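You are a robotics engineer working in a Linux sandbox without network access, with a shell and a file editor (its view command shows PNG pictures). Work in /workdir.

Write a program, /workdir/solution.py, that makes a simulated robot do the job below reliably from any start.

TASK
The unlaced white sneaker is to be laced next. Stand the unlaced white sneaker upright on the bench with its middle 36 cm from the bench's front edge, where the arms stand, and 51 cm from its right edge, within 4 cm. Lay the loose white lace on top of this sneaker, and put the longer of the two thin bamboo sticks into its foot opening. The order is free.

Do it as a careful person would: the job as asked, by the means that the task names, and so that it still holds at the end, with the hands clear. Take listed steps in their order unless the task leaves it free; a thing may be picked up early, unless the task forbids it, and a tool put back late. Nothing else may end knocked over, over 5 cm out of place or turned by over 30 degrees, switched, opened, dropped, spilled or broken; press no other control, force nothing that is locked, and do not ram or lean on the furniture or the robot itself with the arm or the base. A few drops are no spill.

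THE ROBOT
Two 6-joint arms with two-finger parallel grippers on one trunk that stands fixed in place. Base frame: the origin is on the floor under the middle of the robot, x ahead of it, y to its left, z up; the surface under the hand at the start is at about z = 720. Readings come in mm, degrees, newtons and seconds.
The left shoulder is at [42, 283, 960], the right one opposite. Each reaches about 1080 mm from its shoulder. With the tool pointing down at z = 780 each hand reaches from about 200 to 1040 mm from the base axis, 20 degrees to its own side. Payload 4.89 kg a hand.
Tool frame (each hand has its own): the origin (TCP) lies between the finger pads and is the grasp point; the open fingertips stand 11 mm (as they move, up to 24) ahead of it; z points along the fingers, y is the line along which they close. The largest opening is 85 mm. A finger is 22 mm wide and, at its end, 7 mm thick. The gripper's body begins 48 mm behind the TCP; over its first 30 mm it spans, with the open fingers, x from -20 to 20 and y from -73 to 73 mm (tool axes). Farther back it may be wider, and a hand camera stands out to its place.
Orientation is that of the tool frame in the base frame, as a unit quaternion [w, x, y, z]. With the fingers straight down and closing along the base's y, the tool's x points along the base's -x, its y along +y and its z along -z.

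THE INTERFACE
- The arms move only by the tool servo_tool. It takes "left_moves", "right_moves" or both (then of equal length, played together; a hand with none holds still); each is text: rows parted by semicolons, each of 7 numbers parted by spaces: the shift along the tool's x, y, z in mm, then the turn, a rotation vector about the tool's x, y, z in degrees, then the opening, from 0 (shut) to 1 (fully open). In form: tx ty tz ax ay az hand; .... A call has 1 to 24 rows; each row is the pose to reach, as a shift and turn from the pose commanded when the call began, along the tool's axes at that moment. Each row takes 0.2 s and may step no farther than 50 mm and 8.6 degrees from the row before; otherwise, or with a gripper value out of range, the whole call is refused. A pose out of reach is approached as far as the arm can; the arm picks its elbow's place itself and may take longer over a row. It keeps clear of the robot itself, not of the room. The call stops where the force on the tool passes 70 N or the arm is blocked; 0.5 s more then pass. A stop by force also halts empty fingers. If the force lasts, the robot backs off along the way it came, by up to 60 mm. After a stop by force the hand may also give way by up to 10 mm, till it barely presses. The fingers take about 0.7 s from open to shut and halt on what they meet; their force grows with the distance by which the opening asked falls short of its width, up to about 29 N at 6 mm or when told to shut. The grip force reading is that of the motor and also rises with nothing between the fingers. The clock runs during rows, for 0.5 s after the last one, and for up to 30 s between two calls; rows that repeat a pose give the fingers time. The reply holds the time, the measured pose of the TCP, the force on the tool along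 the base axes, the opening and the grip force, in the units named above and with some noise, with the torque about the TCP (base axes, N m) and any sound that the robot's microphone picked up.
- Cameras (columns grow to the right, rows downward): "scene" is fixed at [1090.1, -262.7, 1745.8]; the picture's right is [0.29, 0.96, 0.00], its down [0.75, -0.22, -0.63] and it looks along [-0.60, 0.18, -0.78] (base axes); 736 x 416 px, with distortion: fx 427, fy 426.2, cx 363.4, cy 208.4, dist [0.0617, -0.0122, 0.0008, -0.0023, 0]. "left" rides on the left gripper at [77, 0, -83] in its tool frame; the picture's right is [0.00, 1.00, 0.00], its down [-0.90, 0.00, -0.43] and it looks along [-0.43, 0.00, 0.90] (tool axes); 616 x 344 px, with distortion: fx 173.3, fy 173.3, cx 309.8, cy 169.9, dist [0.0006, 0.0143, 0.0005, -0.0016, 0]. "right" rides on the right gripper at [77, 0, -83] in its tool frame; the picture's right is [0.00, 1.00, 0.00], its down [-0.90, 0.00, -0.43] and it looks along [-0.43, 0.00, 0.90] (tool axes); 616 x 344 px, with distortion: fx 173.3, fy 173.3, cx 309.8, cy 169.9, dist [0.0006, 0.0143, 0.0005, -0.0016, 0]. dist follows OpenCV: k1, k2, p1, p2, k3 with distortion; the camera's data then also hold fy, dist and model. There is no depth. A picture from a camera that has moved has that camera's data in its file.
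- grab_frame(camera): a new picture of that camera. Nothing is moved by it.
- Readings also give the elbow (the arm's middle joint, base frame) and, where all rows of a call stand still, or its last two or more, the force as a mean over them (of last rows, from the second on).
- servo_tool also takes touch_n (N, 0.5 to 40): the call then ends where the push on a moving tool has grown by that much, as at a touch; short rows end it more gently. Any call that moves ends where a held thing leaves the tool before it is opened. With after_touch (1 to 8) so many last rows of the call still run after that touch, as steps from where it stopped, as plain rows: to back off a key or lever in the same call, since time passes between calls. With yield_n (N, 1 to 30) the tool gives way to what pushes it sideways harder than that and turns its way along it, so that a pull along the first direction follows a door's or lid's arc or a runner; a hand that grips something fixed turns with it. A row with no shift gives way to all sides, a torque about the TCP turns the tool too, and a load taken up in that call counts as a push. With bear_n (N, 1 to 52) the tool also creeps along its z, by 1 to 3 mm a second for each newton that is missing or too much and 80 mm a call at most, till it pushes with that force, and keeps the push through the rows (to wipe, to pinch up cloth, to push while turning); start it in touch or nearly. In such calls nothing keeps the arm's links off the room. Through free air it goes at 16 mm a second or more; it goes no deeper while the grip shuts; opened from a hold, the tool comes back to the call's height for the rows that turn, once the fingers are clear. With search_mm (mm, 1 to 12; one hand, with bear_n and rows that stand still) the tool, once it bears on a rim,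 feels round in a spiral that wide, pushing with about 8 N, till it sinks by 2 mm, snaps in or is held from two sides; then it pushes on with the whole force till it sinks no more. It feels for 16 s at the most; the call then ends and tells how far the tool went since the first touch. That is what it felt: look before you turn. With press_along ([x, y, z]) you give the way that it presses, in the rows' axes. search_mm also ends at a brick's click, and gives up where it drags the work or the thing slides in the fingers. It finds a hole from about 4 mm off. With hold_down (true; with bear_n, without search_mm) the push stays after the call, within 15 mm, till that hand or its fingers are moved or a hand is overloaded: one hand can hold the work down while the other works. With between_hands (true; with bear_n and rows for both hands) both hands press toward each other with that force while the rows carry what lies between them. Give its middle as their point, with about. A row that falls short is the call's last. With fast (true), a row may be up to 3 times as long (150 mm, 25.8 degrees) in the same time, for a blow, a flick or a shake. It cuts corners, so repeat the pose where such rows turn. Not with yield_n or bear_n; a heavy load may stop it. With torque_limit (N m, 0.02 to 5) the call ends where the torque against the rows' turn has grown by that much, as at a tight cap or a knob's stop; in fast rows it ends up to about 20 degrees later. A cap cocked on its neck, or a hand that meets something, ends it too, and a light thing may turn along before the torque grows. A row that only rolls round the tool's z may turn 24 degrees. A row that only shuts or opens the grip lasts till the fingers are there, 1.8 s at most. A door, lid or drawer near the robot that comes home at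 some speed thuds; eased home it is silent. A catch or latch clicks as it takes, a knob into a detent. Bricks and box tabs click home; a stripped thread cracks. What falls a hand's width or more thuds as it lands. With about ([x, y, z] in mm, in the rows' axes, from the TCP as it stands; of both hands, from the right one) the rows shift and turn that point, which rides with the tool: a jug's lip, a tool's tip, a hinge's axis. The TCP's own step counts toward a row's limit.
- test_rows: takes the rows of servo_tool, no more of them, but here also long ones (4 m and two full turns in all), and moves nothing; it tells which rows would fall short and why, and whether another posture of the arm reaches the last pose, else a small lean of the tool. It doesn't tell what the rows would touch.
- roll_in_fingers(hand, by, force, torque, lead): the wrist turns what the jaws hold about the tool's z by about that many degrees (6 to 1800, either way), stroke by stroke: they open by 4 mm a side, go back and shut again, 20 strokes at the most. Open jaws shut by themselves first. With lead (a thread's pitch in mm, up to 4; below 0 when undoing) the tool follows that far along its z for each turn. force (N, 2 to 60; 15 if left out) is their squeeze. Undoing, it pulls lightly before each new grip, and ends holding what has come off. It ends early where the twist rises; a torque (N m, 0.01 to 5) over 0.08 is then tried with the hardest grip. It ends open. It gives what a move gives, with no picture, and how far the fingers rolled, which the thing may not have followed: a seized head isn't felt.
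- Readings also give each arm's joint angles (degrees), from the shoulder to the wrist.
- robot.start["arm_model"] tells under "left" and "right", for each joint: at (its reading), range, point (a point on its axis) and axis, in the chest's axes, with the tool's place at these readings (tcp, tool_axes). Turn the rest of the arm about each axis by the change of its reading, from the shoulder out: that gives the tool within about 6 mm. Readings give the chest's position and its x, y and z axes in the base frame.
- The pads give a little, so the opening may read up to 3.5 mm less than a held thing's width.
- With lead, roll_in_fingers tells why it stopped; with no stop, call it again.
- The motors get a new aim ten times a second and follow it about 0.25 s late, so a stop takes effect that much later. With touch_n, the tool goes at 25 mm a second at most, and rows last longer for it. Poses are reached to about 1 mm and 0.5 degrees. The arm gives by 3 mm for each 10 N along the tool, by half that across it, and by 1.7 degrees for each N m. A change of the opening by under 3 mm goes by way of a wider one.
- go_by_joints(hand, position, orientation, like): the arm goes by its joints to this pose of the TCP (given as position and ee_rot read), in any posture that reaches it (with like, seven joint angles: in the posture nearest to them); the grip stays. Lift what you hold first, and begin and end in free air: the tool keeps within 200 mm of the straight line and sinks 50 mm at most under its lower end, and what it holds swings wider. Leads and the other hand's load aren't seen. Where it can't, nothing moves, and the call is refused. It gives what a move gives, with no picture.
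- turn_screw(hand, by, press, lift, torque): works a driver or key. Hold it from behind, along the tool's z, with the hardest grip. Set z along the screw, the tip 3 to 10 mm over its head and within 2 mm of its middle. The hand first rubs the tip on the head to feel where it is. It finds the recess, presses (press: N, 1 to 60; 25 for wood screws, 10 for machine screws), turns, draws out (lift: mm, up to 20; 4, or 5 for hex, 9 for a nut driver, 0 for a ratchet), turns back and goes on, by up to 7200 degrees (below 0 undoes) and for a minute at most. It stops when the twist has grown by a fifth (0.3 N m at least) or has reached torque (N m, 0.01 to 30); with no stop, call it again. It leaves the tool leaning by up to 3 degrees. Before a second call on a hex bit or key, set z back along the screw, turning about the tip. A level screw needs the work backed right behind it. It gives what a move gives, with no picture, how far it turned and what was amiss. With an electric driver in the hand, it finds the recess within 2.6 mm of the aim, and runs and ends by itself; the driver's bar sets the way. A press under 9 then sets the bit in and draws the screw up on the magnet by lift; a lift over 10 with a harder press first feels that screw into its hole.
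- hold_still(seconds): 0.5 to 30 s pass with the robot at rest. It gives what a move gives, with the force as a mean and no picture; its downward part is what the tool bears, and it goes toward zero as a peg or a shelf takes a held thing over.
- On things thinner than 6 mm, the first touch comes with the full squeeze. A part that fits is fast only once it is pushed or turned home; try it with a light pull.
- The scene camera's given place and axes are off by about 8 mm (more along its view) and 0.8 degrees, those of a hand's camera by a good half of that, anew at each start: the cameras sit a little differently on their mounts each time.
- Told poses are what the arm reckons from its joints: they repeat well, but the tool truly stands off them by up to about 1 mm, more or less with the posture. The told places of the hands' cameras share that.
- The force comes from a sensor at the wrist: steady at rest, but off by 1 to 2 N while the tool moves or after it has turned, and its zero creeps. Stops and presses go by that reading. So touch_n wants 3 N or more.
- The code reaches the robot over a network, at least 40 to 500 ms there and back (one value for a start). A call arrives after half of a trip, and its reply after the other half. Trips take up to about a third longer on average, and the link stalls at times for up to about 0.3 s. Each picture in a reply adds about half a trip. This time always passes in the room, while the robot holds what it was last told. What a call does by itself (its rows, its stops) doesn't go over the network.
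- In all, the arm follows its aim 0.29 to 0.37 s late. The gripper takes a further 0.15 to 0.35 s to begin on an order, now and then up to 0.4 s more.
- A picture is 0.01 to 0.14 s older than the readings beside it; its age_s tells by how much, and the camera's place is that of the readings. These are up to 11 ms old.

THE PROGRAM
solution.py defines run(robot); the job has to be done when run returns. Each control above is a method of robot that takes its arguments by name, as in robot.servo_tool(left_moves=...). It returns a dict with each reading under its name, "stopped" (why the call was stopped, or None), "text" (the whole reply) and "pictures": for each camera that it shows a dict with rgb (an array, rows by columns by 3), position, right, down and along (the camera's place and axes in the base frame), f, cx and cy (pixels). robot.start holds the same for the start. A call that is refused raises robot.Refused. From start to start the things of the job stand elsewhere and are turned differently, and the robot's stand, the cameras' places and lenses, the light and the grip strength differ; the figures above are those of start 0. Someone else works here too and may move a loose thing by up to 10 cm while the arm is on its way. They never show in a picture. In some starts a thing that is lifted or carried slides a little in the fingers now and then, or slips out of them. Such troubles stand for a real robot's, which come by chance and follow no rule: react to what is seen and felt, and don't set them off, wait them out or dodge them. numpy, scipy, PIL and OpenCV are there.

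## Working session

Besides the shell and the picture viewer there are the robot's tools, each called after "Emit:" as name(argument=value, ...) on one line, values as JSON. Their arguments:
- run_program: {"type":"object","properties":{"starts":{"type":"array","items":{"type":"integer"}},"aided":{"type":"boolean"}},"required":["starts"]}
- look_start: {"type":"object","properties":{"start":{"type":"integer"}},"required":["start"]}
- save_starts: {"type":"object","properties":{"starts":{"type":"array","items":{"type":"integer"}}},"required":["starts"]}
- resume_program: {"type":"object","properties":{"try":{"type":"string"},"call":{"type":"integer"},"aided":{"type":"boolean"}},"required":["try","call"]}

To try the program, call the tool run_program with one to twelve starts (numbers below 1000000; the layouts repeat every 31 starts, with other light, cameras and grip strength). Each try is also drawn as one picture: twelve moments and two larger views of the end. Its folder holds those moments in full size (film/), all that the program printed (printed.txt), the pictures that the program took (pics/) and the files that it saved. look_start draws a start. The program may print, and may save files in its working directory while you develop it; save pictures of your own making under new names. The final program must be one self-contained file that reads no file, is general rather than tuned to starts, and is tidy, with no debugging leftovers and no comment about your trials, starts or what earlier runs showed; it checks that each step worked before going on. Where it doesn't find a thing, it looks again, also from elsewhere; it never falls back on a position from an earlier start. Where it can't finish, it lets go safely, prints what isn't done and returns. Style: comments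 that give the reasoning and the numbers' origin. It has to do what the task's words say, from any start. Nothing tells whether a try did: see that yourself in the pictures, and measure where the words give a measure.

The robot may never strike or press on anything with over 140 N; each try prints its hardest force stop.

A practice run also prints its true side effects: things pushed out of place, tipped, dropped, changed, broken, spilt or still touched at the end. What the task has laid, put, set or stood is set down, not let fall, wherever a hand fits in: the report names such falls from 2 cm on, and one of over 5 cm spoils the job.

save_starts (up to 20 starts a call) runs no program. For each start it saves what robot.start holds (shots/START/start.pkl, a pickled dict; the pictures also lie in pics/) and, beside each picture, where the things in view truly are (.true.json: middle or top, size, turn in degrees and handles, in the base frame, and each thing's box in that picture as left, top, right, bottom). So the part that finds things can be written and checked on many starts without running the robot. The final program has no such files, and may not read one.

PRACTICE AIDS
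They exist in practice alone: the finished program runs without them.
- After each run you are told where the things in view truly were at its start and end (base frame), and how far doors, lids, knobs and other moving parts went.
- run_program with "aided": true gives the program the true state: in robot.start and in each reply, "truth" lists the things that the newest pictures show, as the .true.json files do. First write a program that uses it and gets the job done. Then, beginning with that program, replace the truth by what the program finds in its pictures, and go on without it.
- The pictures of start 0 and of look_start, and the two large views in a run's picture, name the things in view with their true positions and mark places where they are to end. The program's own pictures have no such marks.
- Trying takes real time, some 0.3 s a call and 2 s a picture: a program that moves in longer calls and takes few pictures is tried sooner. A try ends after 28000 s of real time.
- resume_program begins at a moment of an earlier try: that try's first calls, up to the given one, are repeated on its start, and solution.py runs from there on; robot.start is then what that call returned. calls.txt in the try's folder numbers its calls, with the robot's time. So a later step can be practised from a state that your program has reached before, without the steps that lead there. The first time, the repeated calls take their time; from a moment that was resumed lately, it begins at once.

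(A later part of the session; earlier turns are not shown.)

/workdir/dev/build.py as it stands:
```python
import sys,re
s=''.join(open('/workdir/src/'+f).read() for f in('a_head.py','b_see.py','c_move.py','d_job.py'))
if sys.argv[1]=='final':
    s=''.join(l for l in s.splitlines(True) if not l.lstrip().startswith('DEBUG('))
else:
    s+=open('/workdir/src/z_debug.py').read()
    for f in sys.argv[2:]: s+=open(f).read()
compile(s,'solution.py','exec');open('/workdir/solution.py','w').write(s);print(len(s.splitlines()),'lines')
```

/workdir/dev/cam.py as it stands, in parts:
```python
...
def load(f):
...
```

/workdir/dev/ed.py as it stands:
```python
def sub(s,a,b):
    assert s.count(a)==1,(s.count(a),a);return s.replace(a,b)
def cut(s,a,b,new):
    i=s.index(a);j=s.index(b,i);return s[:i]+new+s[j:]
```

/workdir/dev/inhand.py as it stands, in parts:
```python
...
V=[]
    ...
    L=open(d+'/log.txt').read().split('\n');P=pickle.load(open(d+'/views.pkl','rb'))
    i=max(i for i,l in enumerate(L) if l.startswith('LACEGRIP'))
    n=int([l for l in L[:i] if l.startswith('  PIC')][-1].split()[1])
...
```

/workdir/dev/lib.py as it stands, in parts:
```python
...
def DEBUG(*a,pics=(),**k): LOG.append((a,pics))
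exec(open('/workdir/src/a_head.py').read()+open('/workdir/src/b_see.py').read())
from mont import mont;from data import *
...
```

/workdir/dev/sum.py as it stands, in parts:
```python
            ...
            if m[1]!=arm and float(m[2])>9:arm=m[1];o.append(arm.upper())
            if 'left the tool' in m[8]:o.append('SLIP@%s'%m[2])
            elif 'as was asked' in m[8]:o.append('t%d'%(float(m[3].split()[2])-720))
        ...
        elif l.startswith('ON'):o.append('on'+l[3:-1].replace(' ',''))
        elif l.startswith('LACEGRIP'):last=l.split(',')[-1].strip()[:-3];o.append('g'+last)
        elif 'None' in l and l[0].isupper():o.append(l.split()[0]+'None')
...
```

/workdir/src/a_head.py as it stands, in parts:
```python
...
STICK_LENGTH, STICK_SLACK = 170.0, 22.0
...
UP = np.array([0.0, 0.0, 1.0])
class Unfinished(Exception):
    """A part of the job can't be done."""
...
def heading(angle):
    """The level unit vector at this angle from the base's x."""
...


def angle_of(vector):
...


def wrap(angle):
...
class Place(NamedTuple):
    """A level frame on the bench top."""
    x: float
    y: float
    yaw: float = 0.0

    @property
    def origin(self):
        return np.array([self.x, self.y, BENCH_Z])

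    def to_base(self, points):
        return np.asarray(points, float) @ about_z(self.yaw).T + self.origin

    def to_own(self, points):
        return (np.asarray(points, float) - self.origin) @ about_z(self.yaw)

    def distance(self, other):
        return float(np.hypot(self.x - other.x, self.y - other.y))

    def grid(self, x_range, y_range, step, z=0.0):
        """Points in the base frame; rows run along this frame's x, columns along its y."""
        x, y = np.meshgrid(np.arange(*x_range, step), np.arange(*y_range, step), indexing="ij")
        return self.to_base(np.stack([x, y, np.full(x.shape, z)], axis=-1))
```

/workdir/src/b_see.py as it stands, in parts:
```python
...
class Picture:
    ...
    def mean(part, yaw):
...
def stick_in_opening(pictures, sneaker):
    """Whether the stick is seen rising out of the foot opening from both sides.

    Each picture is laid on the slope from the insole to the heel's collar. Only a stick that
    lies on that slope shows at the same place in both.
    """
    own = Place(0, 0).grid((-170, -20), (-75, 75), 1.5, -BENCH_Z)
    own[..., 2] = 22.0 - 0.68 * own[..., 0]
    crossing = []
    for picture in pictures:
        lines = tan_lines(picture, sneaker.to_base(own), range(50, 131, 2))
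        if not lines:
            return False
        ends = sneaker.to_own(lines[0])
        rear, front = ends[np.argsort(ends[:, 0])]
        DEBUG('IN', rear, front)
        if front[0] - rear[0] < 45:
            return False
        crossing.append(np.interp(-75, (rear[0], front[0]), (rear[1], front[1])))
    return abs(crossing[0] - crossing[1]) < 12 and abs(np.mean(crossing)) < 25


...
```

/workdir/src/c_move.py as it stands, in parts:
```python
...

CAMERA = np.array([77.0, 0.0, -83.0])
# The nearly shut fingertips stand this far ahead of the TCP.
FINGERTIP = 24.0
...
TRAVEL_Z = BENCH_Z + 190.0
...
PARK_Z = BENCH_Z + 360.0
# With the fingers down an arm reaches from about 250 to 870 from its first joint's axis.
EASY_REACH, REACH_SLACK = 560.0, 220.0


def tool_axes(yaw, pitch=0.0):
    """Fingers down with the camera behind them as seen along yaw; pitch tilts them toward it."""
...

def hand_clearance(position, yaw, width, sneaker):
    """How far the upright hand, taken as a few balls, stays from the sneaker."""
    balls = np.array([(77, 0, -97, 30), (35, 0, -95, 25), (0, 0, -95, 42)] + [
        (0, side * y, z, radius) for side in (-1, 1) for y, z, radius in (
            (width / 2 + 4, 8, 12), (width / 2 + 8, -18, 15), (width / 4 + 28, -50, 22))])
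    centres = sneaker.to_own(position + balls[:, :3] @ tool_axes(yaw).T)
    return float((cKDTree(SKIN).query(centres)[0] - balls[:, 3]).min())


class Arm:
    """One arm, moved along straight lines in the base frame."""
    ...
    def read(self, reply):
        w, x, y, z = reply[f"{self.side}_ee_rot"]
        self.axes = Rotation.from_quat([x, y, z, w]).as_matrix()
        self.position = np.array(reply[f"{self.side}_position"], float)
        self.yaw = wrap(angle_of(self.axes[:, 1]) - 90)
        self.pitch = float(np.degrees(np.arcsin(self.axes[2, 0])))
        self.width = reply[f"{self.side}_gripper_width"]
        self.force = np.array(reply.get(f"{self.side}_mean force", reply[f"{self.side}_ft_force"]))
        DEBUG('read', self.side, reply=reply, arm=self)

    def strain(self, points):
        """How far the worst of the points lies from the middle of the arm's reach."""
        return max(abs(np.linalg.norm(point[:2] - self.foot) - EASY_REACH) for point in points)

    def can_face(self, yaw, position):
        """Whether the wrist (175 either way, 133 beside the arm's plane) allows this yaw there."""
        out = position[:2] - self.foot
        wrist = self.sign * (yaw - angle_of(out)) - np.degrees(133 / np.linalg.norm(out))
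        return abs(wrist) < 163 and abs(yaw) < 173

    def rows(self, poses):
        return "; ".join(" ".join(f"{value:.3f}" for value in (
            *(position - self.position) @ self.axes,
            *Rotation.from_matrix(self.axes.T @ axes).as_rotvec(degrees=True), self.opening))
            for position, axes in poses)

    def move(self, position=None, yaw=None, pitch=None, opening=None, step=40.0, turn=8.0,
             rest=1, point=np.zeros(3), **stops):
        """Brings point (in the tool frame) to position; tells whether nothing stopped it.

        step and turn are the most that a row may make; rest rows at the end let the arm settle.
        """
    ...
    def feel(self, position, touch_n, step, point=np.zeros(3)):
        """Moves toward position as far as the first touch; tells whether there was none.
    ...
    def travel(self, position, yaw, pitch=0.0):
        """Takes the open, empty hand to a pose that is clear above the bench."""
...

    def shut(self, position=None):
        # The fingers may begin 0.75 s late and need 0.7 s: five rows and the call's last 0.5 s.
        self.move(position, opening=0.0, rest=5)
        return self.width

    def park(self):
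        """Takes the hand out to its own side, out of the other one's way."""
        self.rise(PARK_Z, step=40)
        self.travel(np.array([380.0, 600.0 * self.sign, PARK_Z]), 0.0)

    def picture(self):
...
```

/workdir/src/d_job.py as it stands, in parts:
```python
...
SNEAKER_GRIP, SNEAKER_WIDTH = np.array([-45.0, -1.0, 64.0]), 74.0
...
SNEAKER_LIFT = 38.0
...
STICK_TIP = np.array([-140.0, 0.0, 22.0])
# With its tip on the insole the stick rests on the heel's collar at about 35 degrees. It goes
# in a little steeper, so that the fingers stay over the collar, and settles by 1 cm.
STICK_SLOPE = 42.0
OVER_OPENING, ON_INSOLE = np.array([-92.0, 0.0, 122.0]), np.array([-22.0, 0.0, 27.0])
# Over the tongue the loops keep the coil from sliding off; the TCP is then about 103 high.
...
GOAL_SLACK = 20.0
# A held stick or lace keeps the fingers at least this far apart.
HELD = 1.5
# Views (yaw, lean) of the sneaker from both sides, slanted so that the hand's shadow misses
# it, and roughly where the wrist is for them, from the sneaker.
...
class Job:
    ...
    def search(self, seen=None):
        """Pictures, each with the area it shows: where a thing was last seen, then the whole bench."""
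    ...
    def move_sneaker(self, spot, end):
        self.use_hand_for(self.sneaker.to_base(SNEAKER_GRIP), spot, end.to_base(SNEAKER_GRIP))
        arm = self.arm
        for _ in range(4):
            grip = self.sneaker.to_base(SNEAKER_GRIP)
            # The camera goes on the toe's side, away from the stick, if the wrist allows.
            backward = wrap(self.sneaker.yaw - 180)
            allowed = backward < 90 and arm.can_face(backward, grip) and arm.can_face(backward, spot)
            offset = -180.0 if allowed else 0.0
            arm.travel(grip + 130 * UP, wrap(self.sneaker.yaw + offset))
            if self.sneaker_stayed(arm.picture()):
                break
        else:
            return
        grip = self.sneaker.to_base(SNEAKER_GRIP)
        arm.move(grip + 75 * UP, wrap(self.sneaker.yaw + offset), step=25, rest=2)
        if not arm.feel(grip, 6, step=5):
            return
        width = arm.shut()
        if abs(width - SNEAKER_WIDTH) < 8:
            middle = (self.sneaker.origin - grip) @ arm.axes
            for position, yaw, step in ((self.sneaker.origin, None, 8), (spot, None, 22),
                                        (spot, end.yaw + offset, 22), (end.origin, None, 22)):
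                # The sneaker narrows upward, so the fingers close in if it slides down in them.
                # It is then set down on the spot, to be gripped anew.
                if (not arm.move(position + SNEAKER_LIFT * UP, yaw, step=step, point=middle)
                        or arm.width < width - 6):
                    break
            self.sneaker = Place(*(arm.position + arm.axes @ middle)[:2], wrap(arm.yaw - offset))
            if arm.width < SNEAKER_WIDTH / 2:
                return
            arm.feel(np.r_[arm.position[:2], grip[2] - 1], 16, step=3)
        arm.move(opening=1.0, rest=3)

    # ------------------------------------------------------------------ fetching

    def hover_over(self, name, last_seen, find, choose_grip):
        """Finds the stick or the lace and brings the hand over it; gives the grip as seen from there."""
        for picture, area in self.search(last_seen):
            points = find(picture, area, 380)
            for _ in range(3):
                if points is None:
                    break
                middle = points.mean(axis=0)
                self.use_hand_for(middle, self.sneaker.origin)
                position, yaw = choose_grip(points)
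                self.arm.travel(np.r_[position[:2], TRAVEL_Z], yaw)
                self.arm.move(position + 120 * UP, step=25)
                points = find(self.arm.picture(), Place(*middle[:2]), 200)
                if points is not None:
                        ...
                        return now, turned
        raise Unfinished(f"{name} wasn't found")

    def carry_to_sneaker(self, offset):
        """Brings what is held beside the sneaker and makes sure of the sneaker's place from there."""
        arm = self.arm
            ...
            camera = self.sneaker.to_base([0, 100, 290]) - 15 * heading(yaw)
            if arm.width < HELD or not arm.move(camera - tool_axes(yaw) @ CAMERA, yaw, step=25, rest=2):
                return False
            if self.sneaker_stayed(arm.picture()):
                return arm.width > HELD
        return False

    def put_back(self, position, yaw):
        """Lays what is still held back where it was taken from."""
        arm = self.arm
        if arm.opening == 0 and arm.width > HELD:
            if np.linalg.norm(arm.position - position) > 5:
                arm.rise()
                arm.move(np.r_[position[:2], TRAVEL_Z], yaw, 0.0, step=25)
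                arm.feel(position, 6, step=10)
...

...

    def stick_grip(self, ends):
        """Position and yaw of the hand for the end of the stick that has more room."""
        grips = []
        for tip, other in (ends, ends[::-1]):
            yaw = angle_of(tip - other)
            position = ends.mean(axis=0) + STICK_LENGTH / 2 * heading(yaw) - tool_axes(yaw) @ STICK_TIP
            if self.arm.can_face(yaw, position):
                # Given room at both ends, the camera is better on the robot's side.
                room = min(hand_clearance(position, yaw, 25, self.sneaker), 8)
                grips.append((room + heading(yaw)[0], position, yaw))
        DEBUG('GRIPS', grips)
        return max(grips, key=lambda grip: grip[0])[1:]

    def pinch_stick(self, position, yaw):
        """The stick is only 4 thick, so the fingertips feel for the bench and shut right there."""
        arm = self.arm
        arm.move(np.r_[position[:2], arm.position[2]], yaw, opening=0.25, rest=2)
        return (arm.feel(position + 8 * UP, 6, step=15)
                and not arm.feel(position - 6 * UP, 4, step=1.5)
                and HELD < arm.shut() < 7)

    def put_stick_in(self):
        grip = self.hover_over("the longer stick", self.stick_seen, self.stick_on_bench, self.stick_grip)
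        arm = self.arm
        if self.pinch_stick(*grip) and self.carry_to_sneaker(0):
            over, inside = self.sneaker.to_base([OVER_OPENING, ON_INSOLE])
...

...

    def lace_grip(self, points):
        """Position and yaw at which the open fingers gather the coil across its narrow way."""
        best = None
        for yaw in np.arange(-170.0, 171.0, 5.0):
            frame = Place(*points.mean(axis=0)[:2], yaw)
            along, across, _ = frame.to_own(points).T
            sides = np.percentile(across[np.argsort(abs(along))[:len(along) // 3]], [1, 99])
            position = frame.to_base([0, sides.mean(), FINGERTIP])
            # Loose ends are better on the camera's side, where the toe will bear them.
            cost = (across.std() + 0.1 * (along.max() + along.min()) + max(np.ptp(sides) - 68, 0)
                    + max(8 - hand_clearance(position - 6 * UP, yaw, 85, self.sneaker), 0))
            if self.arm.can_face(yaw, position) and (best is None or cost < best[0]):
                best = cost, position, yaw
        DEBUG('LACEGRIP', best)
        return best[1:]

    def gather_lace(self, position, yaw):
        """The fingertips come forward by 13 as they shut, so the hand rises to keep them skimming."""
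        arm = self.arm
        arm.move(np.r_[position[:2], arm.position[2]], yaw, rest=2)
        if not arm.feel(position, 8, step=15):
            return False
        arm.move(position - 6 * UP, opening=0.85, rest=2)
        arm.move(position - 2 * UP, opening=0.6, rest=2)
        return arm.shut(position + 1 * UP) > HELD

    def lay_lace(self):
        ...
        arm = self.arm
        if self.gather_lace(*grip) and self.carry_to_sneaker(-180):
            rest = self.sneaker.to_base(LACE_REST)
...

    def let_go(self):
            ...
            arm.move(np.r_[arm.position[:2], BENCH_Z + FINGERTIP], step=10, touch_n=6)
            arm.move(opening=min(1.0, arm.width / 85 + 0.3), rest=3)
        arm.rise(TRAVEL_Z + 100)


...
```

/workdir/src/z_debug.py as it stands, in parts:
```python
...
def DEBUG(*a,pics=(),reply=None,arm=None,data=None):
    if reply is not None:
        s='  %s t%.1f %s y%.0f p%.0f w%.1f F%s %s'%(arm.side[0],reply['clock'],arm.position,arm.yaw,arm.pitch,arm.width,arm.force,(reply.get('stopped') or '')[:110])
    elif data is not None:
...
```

```bash
cd /workdir && cat > dev/x_reach.py <<'E'
def _run(robot):
    A=[Arm(robot,s) for s in ('left','right')]
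    for a in A:a.park()
    a=A[1]
    def T(p,R):
        r=robot.test_rows(**{a.side+'_moves':a.rows([(np.array([450,-200,1080.]),tool_axes(0)),(p+170*UP,R),(p+100*UP,R),(p,R)][::3])})['text']
        m=_re.search(r'short by ([\d.]+)',r);return (m[1][:-2]+('b' if 'body' in r else '?')) if m else '.'
    for ang in (0,25,55,80):
        u=np.r_[np.cos(np.radians(ang)),np.sin(np.radians(ang)),0]
        for z in (738,784,900):
            print(ang,z,[T(np.r_[a.foot,z]+d*u,tool_axes(-30)) for d in (230,240,250,260,270,280,290,300,320)])
    for lean in (0,10,20,30,40):
        R=Rotation.from_rotvec(lean*np.cross(UP,heading(25)),degrees=True).as_matrix()@tool_axes(-30)
        print('lean',lean,[T(np.r_[a.foot,738]+d*heading(25),R) for d in (166,186,206,226,246,266)])
E
python3 dev/build.py dev dev/x_reach.py; ls runs | head -40 | tr '\n' ' '; python3 - <<'E'
import json,glob,numpy as np
for n in range(20):
    for f in glob.glob(f'shots/{n}/pics/*.true.json')+glob.glob(f'shots/{n}/*.true.json'):
        T=json.load(open(f));T=T if isinstance(T,list) else T.get('things',T)
        t=[t for t in T if 'white lace' in t['name']]
        if t: print(n,t[0]['centre'][:2],end='; ');break
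E
```

```text
1032 lines
002_start4 003_start4 004_start4 005_start0 006_start4 007_start11 007_start7 008_start32 008_start34 008_start36 008_start39 008_start41 008_start43 008_start44 008_start48 008_start50 008_start64 009_start0 009_start1 009_start10 009_start2 009_start4 009_start41 010_start0 010_start1 010_start10 010_start12 010_start3 010_start41 010_start5 010_start6 011_start1 011_start10 011_start12 011_start3 011_start41 011_start5 012_start1 013_start1 014_start5 0 [351.0, -257.0]; 1 [301.0, -207.0]; 2 [351.0, -257.0]; 3 [301.0, -307.0]; 4 [401.0, -257.0]; 5 [301.0, -257.0]; 6 [301.0, -257.0]; 7 [351.0, -207.0]; 8 [401.0, -257.0]; 9 [351.0, -257.0]; 10 [451.0, -257.0]; 11 [301.0, -257.0]; 12 [401.0, -207.0]; 13 [351.0, -257.0]; 14 [351.0, -257.0]; 15 [351.0, -257.0]; 16 [351.0, -207.0]; 17 [351.0, -307.0]; 18 [351.0, -257.0]; 19 [301.0, -258.0]; 
```

Emit:
resume_program(try="011_start1", call=1)

```text
start 1: the program ran to its end; ended at 41 s after 140 calls; force stops 0; side effects: none; picture: runs/016_start1/film.png
truly, at the start (base frame, mm): unlaced white sneaker middle [288.0, 253.0, 773.0], turned 47.0 degrees; workbench top [485.0, 30.0, 720.0], turned -90.0 degrees; white lace middle [301.0, -207.0, 727.0]; bamboo lacing stick middle [520.0, 175.0, 722.0], turned 65.0 degrees; striped lace middle [629.0, 347.0, 750.0]; white sneaker middle [641.0, 295.0, 773.0], turned -54.0 degrees; beige skate shoe middle [900.0, 475.0, 867.0], turned 19.0 degrees; orange-heeled running shoe middle [941.0, 388.0, 849.0], turned 11.0 degrees; blue palm brush middle [799.0, 282.0, 735.0], turned -65.0 degrees; beige skate shoe middle [880.0, 507.0, 777.0], turned 13.0 degrees
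truly, at the end (base frame, mm): unlaced white sneaker middle [288.0, 253.0, 773.0], turned 47.0 degrees; workbench top [485.0, 30.0, 720.0], turned -90.0 degrees; white lace middle [301.0, -207.0, 727.0]; bamboo lacing stick middle [520.0, 175.0, 722.0], turned 65.0 degrees; shoe cleaner spray trigger middle [460.0, -481.0, 900.0], turned to -0.0 degrees (shut 0.0, open 20.0); shoe cleaner spray middle [470.0, -510.0, 832.0], turned -70.0 degrees; sponge middle [500.0, -400.0, 736.0]; pale buffing brush middle [595.0, -460.0, 737.0], turned -95.0 degrees
truly, parts that move: shoe cleaner spray trigger turns from 0 (shut) to 20 (open) degrees: -0 at the start, -0 to -0 on the way, -0 at the end
0 738 ['82b', '71b', '57b', '40b', '22b', '3b', '.', '.', '.']
0 784 ['50b', '41b', '29b', '17b', '.', '.', '.', '.', '.']
0 900 ['.', '.', '.', '.', '.', '.', '.', '.', '.']
25 738 ['68b', '57b', '45b', '31b', '17b', '3b', '.', '.', '.']
25 784 ['42b', '33b', '24b', '13b', '.', '.', '.', '.', '.']
25 900 ['.', '.', '.', '.', '.', '.', '.', '.', '.']
55 738 ['79b', '67b', '54b', '39b', '22b', '4b', '.', '.', '.']
55 784 ['49b', '40b', '29b', '16b', '.', '.', '.', '.', '.']
55 900 ['.', '.', '.', '.', '.', '.', '.', '.', '.']
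80 738 ['113b', '107b', '107b', '107b', '106b', '106b', '106b', '106b', '107b']
80 784 ['72b', '61b', '49b', '44b', '44b', '44b', '44b', '44b', '44b']
80 900 ['.', '.', '.', '.', '.', '.', '.', '.', '.']
lean 0 ['122b', '108b', '90b', '72b', '50b', '23b']
lean 10 ['89b', '69b', '47b', '18b', '.', '.']
lean 20 ['45b', '15b', '.', '.', '.', '.']
lean 30 ['.', '.', '.', '.', '.', '.']
lean 40 ['.', '.', '.', '.', '.', '.']
rounds 0
```

```bash
cd /workdir && cat > /tmp/e.py <<'E'
import sys;sys.path.insert(0,'dev')
from ed import *
s=open('src/c_move.py').read()
s=sub(s,'''# With the fingers down an arm reaches from about 250 to 870 from its first joint's axis.
EASY_REACH, REACH_SLACK = 560.0, 220.0
''','''# With the fingers down a hand reaches from about 280 to 870 from its arm's first axis, and
# it has to keep about 300 from the other arm's.
EASY_REACH, REACH_SLACK = 570.0, 220.0
''')
s=sub(s,'''def hand_clearance(position, yaw, width, sneaker):
    """How far the upright hand, taken as a few balls, stays from the sneaker."""''','''def hand_clearance(position, axes, width, sneaker):
    """How far the hand, taken as a few balls (x, y, z, radius), stays from the sneaker."""''')
s=sub(s,"balls[:, :3] @ tool_axes(yaw).T","balls[:, :3] @ axes.T")
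s=sub(s,'''        self.force = np.array(reply.get(f"{self.side}_mean force", reply[f"{self.side}_ft_force"]))\n''','')
s=cut(s,"    def strain","    def rows",'''    def strain(self, points):
        """How near the worst of the points comes to a limit of the reach, which lies at 290."""
        own, other = (np.linalg.norm(np.array(points)[:, :2] - self.foot * (1, side), axis=1)
                      for side in (1, -1))
        return max(*abs(own - EASY_REACH), *(EASY_REACH + 20 - other))

    def reaches(self, position, yaw, pitch=0.0):
        """Whether the hand can take this pose without the wrist passing its end stop.

        The wrist turns 175 either way and stands 133 beside the arm's plane.
        """
        out = position[:2] - self.foot
        wrist = self.sign * (yaw - angle_of(out)) - np.degrees(133 / np.linalg.norm(out))
        if abs(wrist) > 163 or abs(yaw) > 173:
            return False
        # A row turns the short way round, so one in between leads the test the way that move goes.
        rows = self.rows([(np.r_[position[:2], max(self.position[2], TRAVEL_Z)],
                           tool_axes((self.yaw + yaw) / 2, pitch)), (position, tool_axes(yaw, pitch))])
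        return "fall short" not in self.robot.test_rows(**{f"{self.side}_moves": rows})["text"]

''')
open('src/c_move.py','w').write(s)

s=open('src/z_debug.py').read()
s=sub(s,"arm.force,","np.array(reply.get(arm.side+'_mean force',reply[arm.side+'_ft_force'])),")
open('src/z_debug.py','w').write(s)

s=open('src/d_job.py').read()
s=sub(s,'''# With its tip on the insole the stick rests on the heel's collar at about 35 degrees. It goes
# in a little steeper, so that the fingers stay over the collar, and settles by 1 cm.
STICK_SLOPE = 42.0
OVER_OPENING, ON_INSOLE = np.array([-92.0, 0.0, 122.0]), np.array([-22.0, 0.0, 27.0])''',
'''# With its tip on the insole under the tongue the stick rests on the heel's collar at about 32
# degrees. It goes in steeper, so that the fingers stay over the collar, and settles by 1 cm.
STICK_SLOPE = 40.0
OVER_OPENING, ON_INSOLE = np.array([-95.0, 0.0, 122.0]), np.array([-2.0, 0.0, 27.0])''')
s=cut(s,"            backward = wrap(self.sneaker.yaw - 180)","            arm.travel(grip + 130",'''            backward = wrap(self.sneaker.yaw - 180)
            allowed = backward < 90 and all(arm.reaches(np.r_[point[:2], grip[2]], backward)
                                            for point in (grip, spot))
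            offset = -180.0 if allowed else 0.0
''')
s=cut(s,"        width = arm.shut()\n","    # ------------------------------------------------------------------ fetching",'''        # Asking for 8 less than its width gives the full squeeze. The sneaker narrows upward, so
        # fingers told to shut would drag it along by its collar if it slid down in them.
        arm.move(opening=(SNEAKER_WIDTH - 8) / WIDEST, rest=5)
        middle = (self.sneaker.origin - grip) @ arm.axes
        for position, yaw, step in ((self.sneaker.origin, None, 8), (spot, None, 20),
                                    (spot, end.yaw + offset, 20), (end.origin, None, 20)):
            if (abs(arm.width - SNEAKER_WIDTH) > 5
                    or not arm.move(position + SNEAKER_LIFT * UP, yaw, step=step, point=middle)):
                break
        self.sneaker = Place(*(arm.position + arm.axes @ middle)[:2], wrap(arm.yaw - offset))
        arm.feel(np.r_[arm.position[:2], grip[2] - 1], 12, step=3)
        arm.move(opening=1.0, rest=3)

''')
s=sub(s,"        arm.feel(np.r_[arm.position[:2], grip[2] - 1], 12, step=3)\n","        if arm.width > SNEAKER_WIDTH - 7:\n            arm.feel(np.r_[arm.position[:2], grip[2] - 1], 16, step=3)\n")
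s=cut(s,"                position, yaw = choose_grip(points)","        raise Unfinished(f\"{name} wasn't found",'''                position, yaw, pitch = choose_grip(points)
                hover = position - 120 * tool_axes(yaw, pitch)[:, 2]
                self.arm.travel(np.r_[hover[:2], TRAVEL_Z], yaw, pitch)
                self.arm.move(hover, step=25)
                points = find(self.arm.picture(), Place(*middle[:2]), 200)
                if points is not None:
                    position, yaw, pitch = choose_grip(points)
                    exact = position - 120 * tool_axes(yaw, pitch)[:, 2]
                    if np.linalg.norm(exact - hover) < 25:
                        self.arm.move(exact, yaw, pitch, rest=2)
                        return position, yaw, pitch
''')
s=sub(s,'"""Finds the stick or the lace and brings the hand over it; gives the grip as seen from there."""','''"""Finds the stick or the lace and lines the hand up over it.

        Gives the grip (position, yaw, pitch) as seen from there.
        """''')
s=sub(s,"tool_axes(yaw) @ CAMERA, yaw, step=25, rest=2)","tool_axes(yaw) @ CAMERA, yaw, 0.0, step=25, rest=2)")
s=sub(s,"def put_back(self, position, yaw):","def put_back(self, position, yaw, pitch):")
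s=sub(s,"TRAVEL_Z], yaw, 0.0, step=25)","TRAVEL_Z], yaw, pitch, step=25)")
s=sub(s,"    def carry_to_sneaker(",'''    def best_grip(self, grips):
        """The cheapest of (cost, position, yaw, pitch) that the hand reaches with 10 to spare."""
        for _, position, yaw, pitch in sorted(grips, key=lambda grip: grip[0]):
            if self.arm.reaches(position - 10 * UP, yaw, pitch):
                DEBUG('GRIP', _, position, yaw, pitch)
                return position, yaw, pitch
        raise Unfinished("a thing lies out of reach")

    def carry_to_sneaker(''')
s=cut(s,"    def stick_grip","    def put_stick_in",'''    def stick_grip(self, ends):
        """The upright grip at the end of the stick that has more room."""
        grips = []
        for tip, other in (ends, ends[::-1]):
            yaw = angle_of(tip - other)
            position = ends.mean(axis=0) + STICK_LENGTH / 2 * heading(yaw) - tool_axes(yaw) @ STICK_TIP
            # Given room at both ends, the camera is better on the robot's side.
            room = min(hand_clearance(position, tool_axes(yaw), 25, self.sneaker), 8)
            grips.append((-room - heading(yaw)[0], position, yaw, 0.0))
        return self.best_grip(grips)

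    def pinch_stick(self, position):
        """The stick is only 4 thick, so the fingertips feel for the bench and shut right there."""
        arm = self.arm
        arm.move(opening=0.25)
        return (arm.feel(position + 8 * UP, 6, step=15)
                and not arm.feel(position - 6 * UP, 4, step=1.5)
                and HELD < arm.shut() < 7)

''')
s=sub(s,"self.pinch_stick(*grip)","self.pinch_stick(grip[0])")
s=sub(s,"self.gather_lace(*grip)","self.gather_lace(grip[0])")
s=cut(s,"    def lace_grip","        if not arm.feel(position, 8, step=15)",'''    def lace_grip(self, points):
        """The grip at which the open fingers gather the coil across its narrow way.

        Close to the robot the arm gets down to the bench only with the hand leaning.
        """
        grips = []
        for yaw in np.arange(-170.0, 171.0, 10.0):
            frame = Place(*points.mean(axis=0)[:2], yaw)
            along, across, _ = frame.to_own(points).T
            sides = np.percentile(across[np.argsort(abs(along))[:len(along) // 3]], [1, 99])
            # Loose ends are better on the camera's side, where the toe will bear them.
            cost = across.std() + 0.1 * (along.max() + along.min()) + max(np.ptp(sides) - 68, 0)
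            for pitch in (0.0, 15.0, -15.0, 30.0, -30.0):
                # A leaning fingertip (22 wide) stands on its corner.
                axes = tool_axes(yaw, pitch)
                position = frame.to_base([0, sides.mean(), 11 * abs(axes[2, 0])]) - FINGERTIP * axes[:, 2]
                room = min(hand_clearance(position - 6 * UP, axes, WIDEST, self.sneaker), 8)
                grips.append((cost + 0.08 * abs(pitch) - room, position, yaw, pitch))
        return self.best_grip(grips)

    def gather_lace(self, position):
        """The fingertips come forward by 13 as they shut, so the hand rises to keep them skimming."""
        arm = self.arm
''')
open('src/d_job.py','w').write(s)
s=open('src/c_move.py').read()
s=sub(s,"CAMERA = np.array([77.0, 0.0, -83.0])\n","# From the robot's description: the camera's place in the tool frame and the widest opening.\nCAMERA, WIDEST = np.array([77.0, 0.0, -83.0]), 85.0\n")
open('src/c_move.py','w').write(s)
s=open('src/b_see.py').read()
s=sub(s,"own[..., 2] = 22.0 - 0.68 * own[..., 0]","own[..., 2] = 26.0 - 0.64 * own[..., 0]")
open('src/b_see.py','w').write(s)
E
python3 /tmp/e.py; cat dev/mock.py
```

```text
"""Kinematic stand-in that replays recorded pictures, to shake out exceptions."""
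import sys,pickle,runpy,os,random,numpy as np
from scipy.spatial.transform import Rotation as Rot
D=[d[0] for d in pickle.load(open('/workdir/runs/009_start4/views.pkl','rb'))]
POOL=[[0,1,2,3,4,5,6],[11,12,13,14],[16,17,18,19],[22,25,26,27]]
class Mock:
    class Refused(Exception):pass
    def __init__(s,seed,p):
        s.rnd=random.Random(seed);s.pf=p;s.state=0;s.t=0;s.held=None
        s.P={'left':np.array([526,192,1052.]),'right':np.array([510,-232,1143.])};s.R={k:np.diag([-1.,1,-1]) for k in s.P};s.W={k:85.3 for k in s.P};s.start=s.rep()
    def rep(s,stop=None):
        r={'clock':s.t,'stopped':stop}
        for k in s.P:r.update({k+'_position':list(s.P[k]),k+'_ee_rot':list(np.roll(Rot.from_matrix(s.R[k]).as_quat(),1)),k+'_gripper_width':s.W[k],k+'_ft_force':[0,0,0]})
        return r
    def hold_still(s,seconds):return s.rep()
    def grab_frame(s,camera):
        c=s.P[camera]+s.R[camera]@[77,0,-83];d=dict(min((D[i] for i in POOL[s.state]),key=lambda d:np.linalg.norm(d['position']-c)))
        if s.rnd.random()<s.pf:d['rgb']=s.rnd.choice([d['rgb']*0+60,d['rgb'][::-1,::-1],s.rnd.choice(D)['rgb']])
        return {'pictures':{camera:d}}
    def servo_tool(s,left_moves=None,right_moves=None,touch_n=None):
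        k='left' if left_moves else 'right';rows=np.array([[float(v) for v in r.split()] for r in (left_moves or right_moves).split(';')])
        d=np.diff(np.vstack([np.zeros(7),rows]),axis=0)
        assert len(rows)<=24 and np.isfinite(rows).all() and 0<=rows[-1,6]<=1
        assert np.linalg.norm(d[:,:3],axis=1).max()<=50,d
        if np.linalg.norm(d[:,3:6],axis=1).max()>8.6:print('rotvec step',np.linalg.norm(d[:,3:6],axis=1).max())
        if s.rnd.random()<s.pf/20:raise s.Refused('mock')
        stop=None;r=rows[-1];s.t+=.2*len(rows)+.8
        if s.rnd.random()<s.pf/2:r=s.rnd.choice(rows);stop='mock stop'
        s.P[k]=s.P[k]+s.R[k]@r[:3];s.R[k]=s.R[k]@Rot.from_rotvec(r[3:6],degrees=True).as_matrix()
        if touch_n and s.W[k]<30 and s.P[k][2]<744:s.P[k][2]=744;stop='touch'
        if r[6]>0:
            if s.held:s.state=max(s.state,s.held);s.held=None
            s.W[k]=85.3*r[6]
        elif s.W[k]>0 and not s.held:
            s.held=1 if s.P[k][2]>765 else 2 if s.W[k]<40 else 3;s.W[k]=[0,74,3.5,8][s.held]
        elif s.held and s.rnd.random()<s.pf:s.held=None;s.W[k]=0;stop='the held thing left the tool'
        return s.rep(stop)
def one(seed):
    os.makedirs('/tmp/mock%d'%seed,exist_ok=True);os.chdir('/tmp/mock%d'%seed)
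    m=Mock(seed,[0,.05,.1,.2][min(seed,1+seed%3)]);runpy.run_path('/workdir/solution.py')['run'](m)
if __name__=='__main__':
    for i in range(int(sys.argv[1])):one(i)
```

```bash
cd /workdir && cat > /tmp/e.py <<'E'
import sys;sys.path.insert(0,'dev')
from ed import *
s=open('src/d_job.py').read()
s=sub(s,"# A held stick or lace keeps the fingers at least this far apart.\nHELD = 1.5\n","")
s=s.replace("arm.opening == 0 and arm.width > HELD","arm.holds").replace("arm.width > HELD","arm.holds").replace("arm.width < HELD","not arm.holds")
s=sub(s,"if arm.width > SNEAKER_WIDTH - 7:","if arm.holds:")
s=sub(s,"and HELD < arm.shut() < 7)","and arm.shut() and arm.width < 7)")
s=sub(s,"return arm.shut(position + 1 * UP) > HELD","return arm.shut(position + 1 * UP)")
s=sub(s,"arm.move(opening=(SNEAKER_WIDTH - 8) / WIDEST, rest=5)","arm.shut(width=SNEAKER_WIDTH - 8)")
s=sub(s,"arm.width / 85 + 0.3","arm.width / WIDEST + 0.3")
open('src/d_job.py','w').write(s)
s=open('src/c_move.py').read()
s=cut(s,"    def shut(","    def park",'''    def shut(self, position=None, width=0.0):
        # The fingers may begin 0.75 s late and need 0.7 s: five rows and the call's last 0.5 s.
        self.move(position, opening=width / WIDEST, rest=5)
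        return self.holds

''')
s=sub(s,"    def strain(",'''    @property
    def holds(self):
        """Whether something keeps the fingers from closing; the thinnest thing reads 3.5."""
        return self.width > self.opening * WIDEST + 1.5

    def strain(''')
open('src/c_move.py','w').write(s)
s=open('dev/mock.py').read()
s=sub(s,"        if r[6]>0:\n","        if r[6]>0 and not .75<r[6]<.8:\n")
s=sub(s,"s.W[k]=0;stop=","s.W[k]=85*r[6];stop=")
s=sub(s,"    def hold_still","""    def test_rows(s,left_moves=None,right_moves=None):
        return {'text':'would fall short' if s.rnd.random()<s.pf else 'every row is in reach'}
    def hold_still""")
open('dev/mock.py','w').write(s)
s=open('dev/sum.py').read()
s=sub(s,"elif l.startswith('LACEGRIP'):last=l.split(',')[-1].strip()[:-3];o.append('g'+last)","elif l.startswith('GRIP'):o.append('g%.0f/%.0f'%tuple(map(float,l.split()[-2:])))")
s=sub(s,"            if 'left the tool'","            w=float(m[6])\n            if held and 60<w<held-1:o.append('slid%.0f'%w)\n            held=w if 68<w<78 and float(m[3].split()[2])>770 else None\n            if 'left the tool'")
open('dev/sum.py','w').write(s)
E
python3 /tmp/e.py; sed -i "s/startswith('LACEGRIP')/startswith('GRIP')/" dev/inhand.py; grep -n HELD src/*.py; python3 dev/build.py dev && time python3 dev/mock.py 5
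```

```text
1046 lines
Done: the sneaker stands at its place, with the stick in it and the lace on top.
rounds 4
Not finished, as the unlaced white sneaker wasn't found: the sneaker isn't at its place; the stick isn't in the foot opening; the lace isn't on the sneaker.
rounds 0
Done: the sneaker stands at its place, with the stick in it and the lace on top.
rounds 5
Done: the sneaker stands at its place, with the stick in it and the lace on top.
rounds 6
Done: the sneaker stands at its place, with the stick in it and the lace on top.
rounds 4
real	0m24.090s
user	0m24.277s
sys	0m0.482s
```

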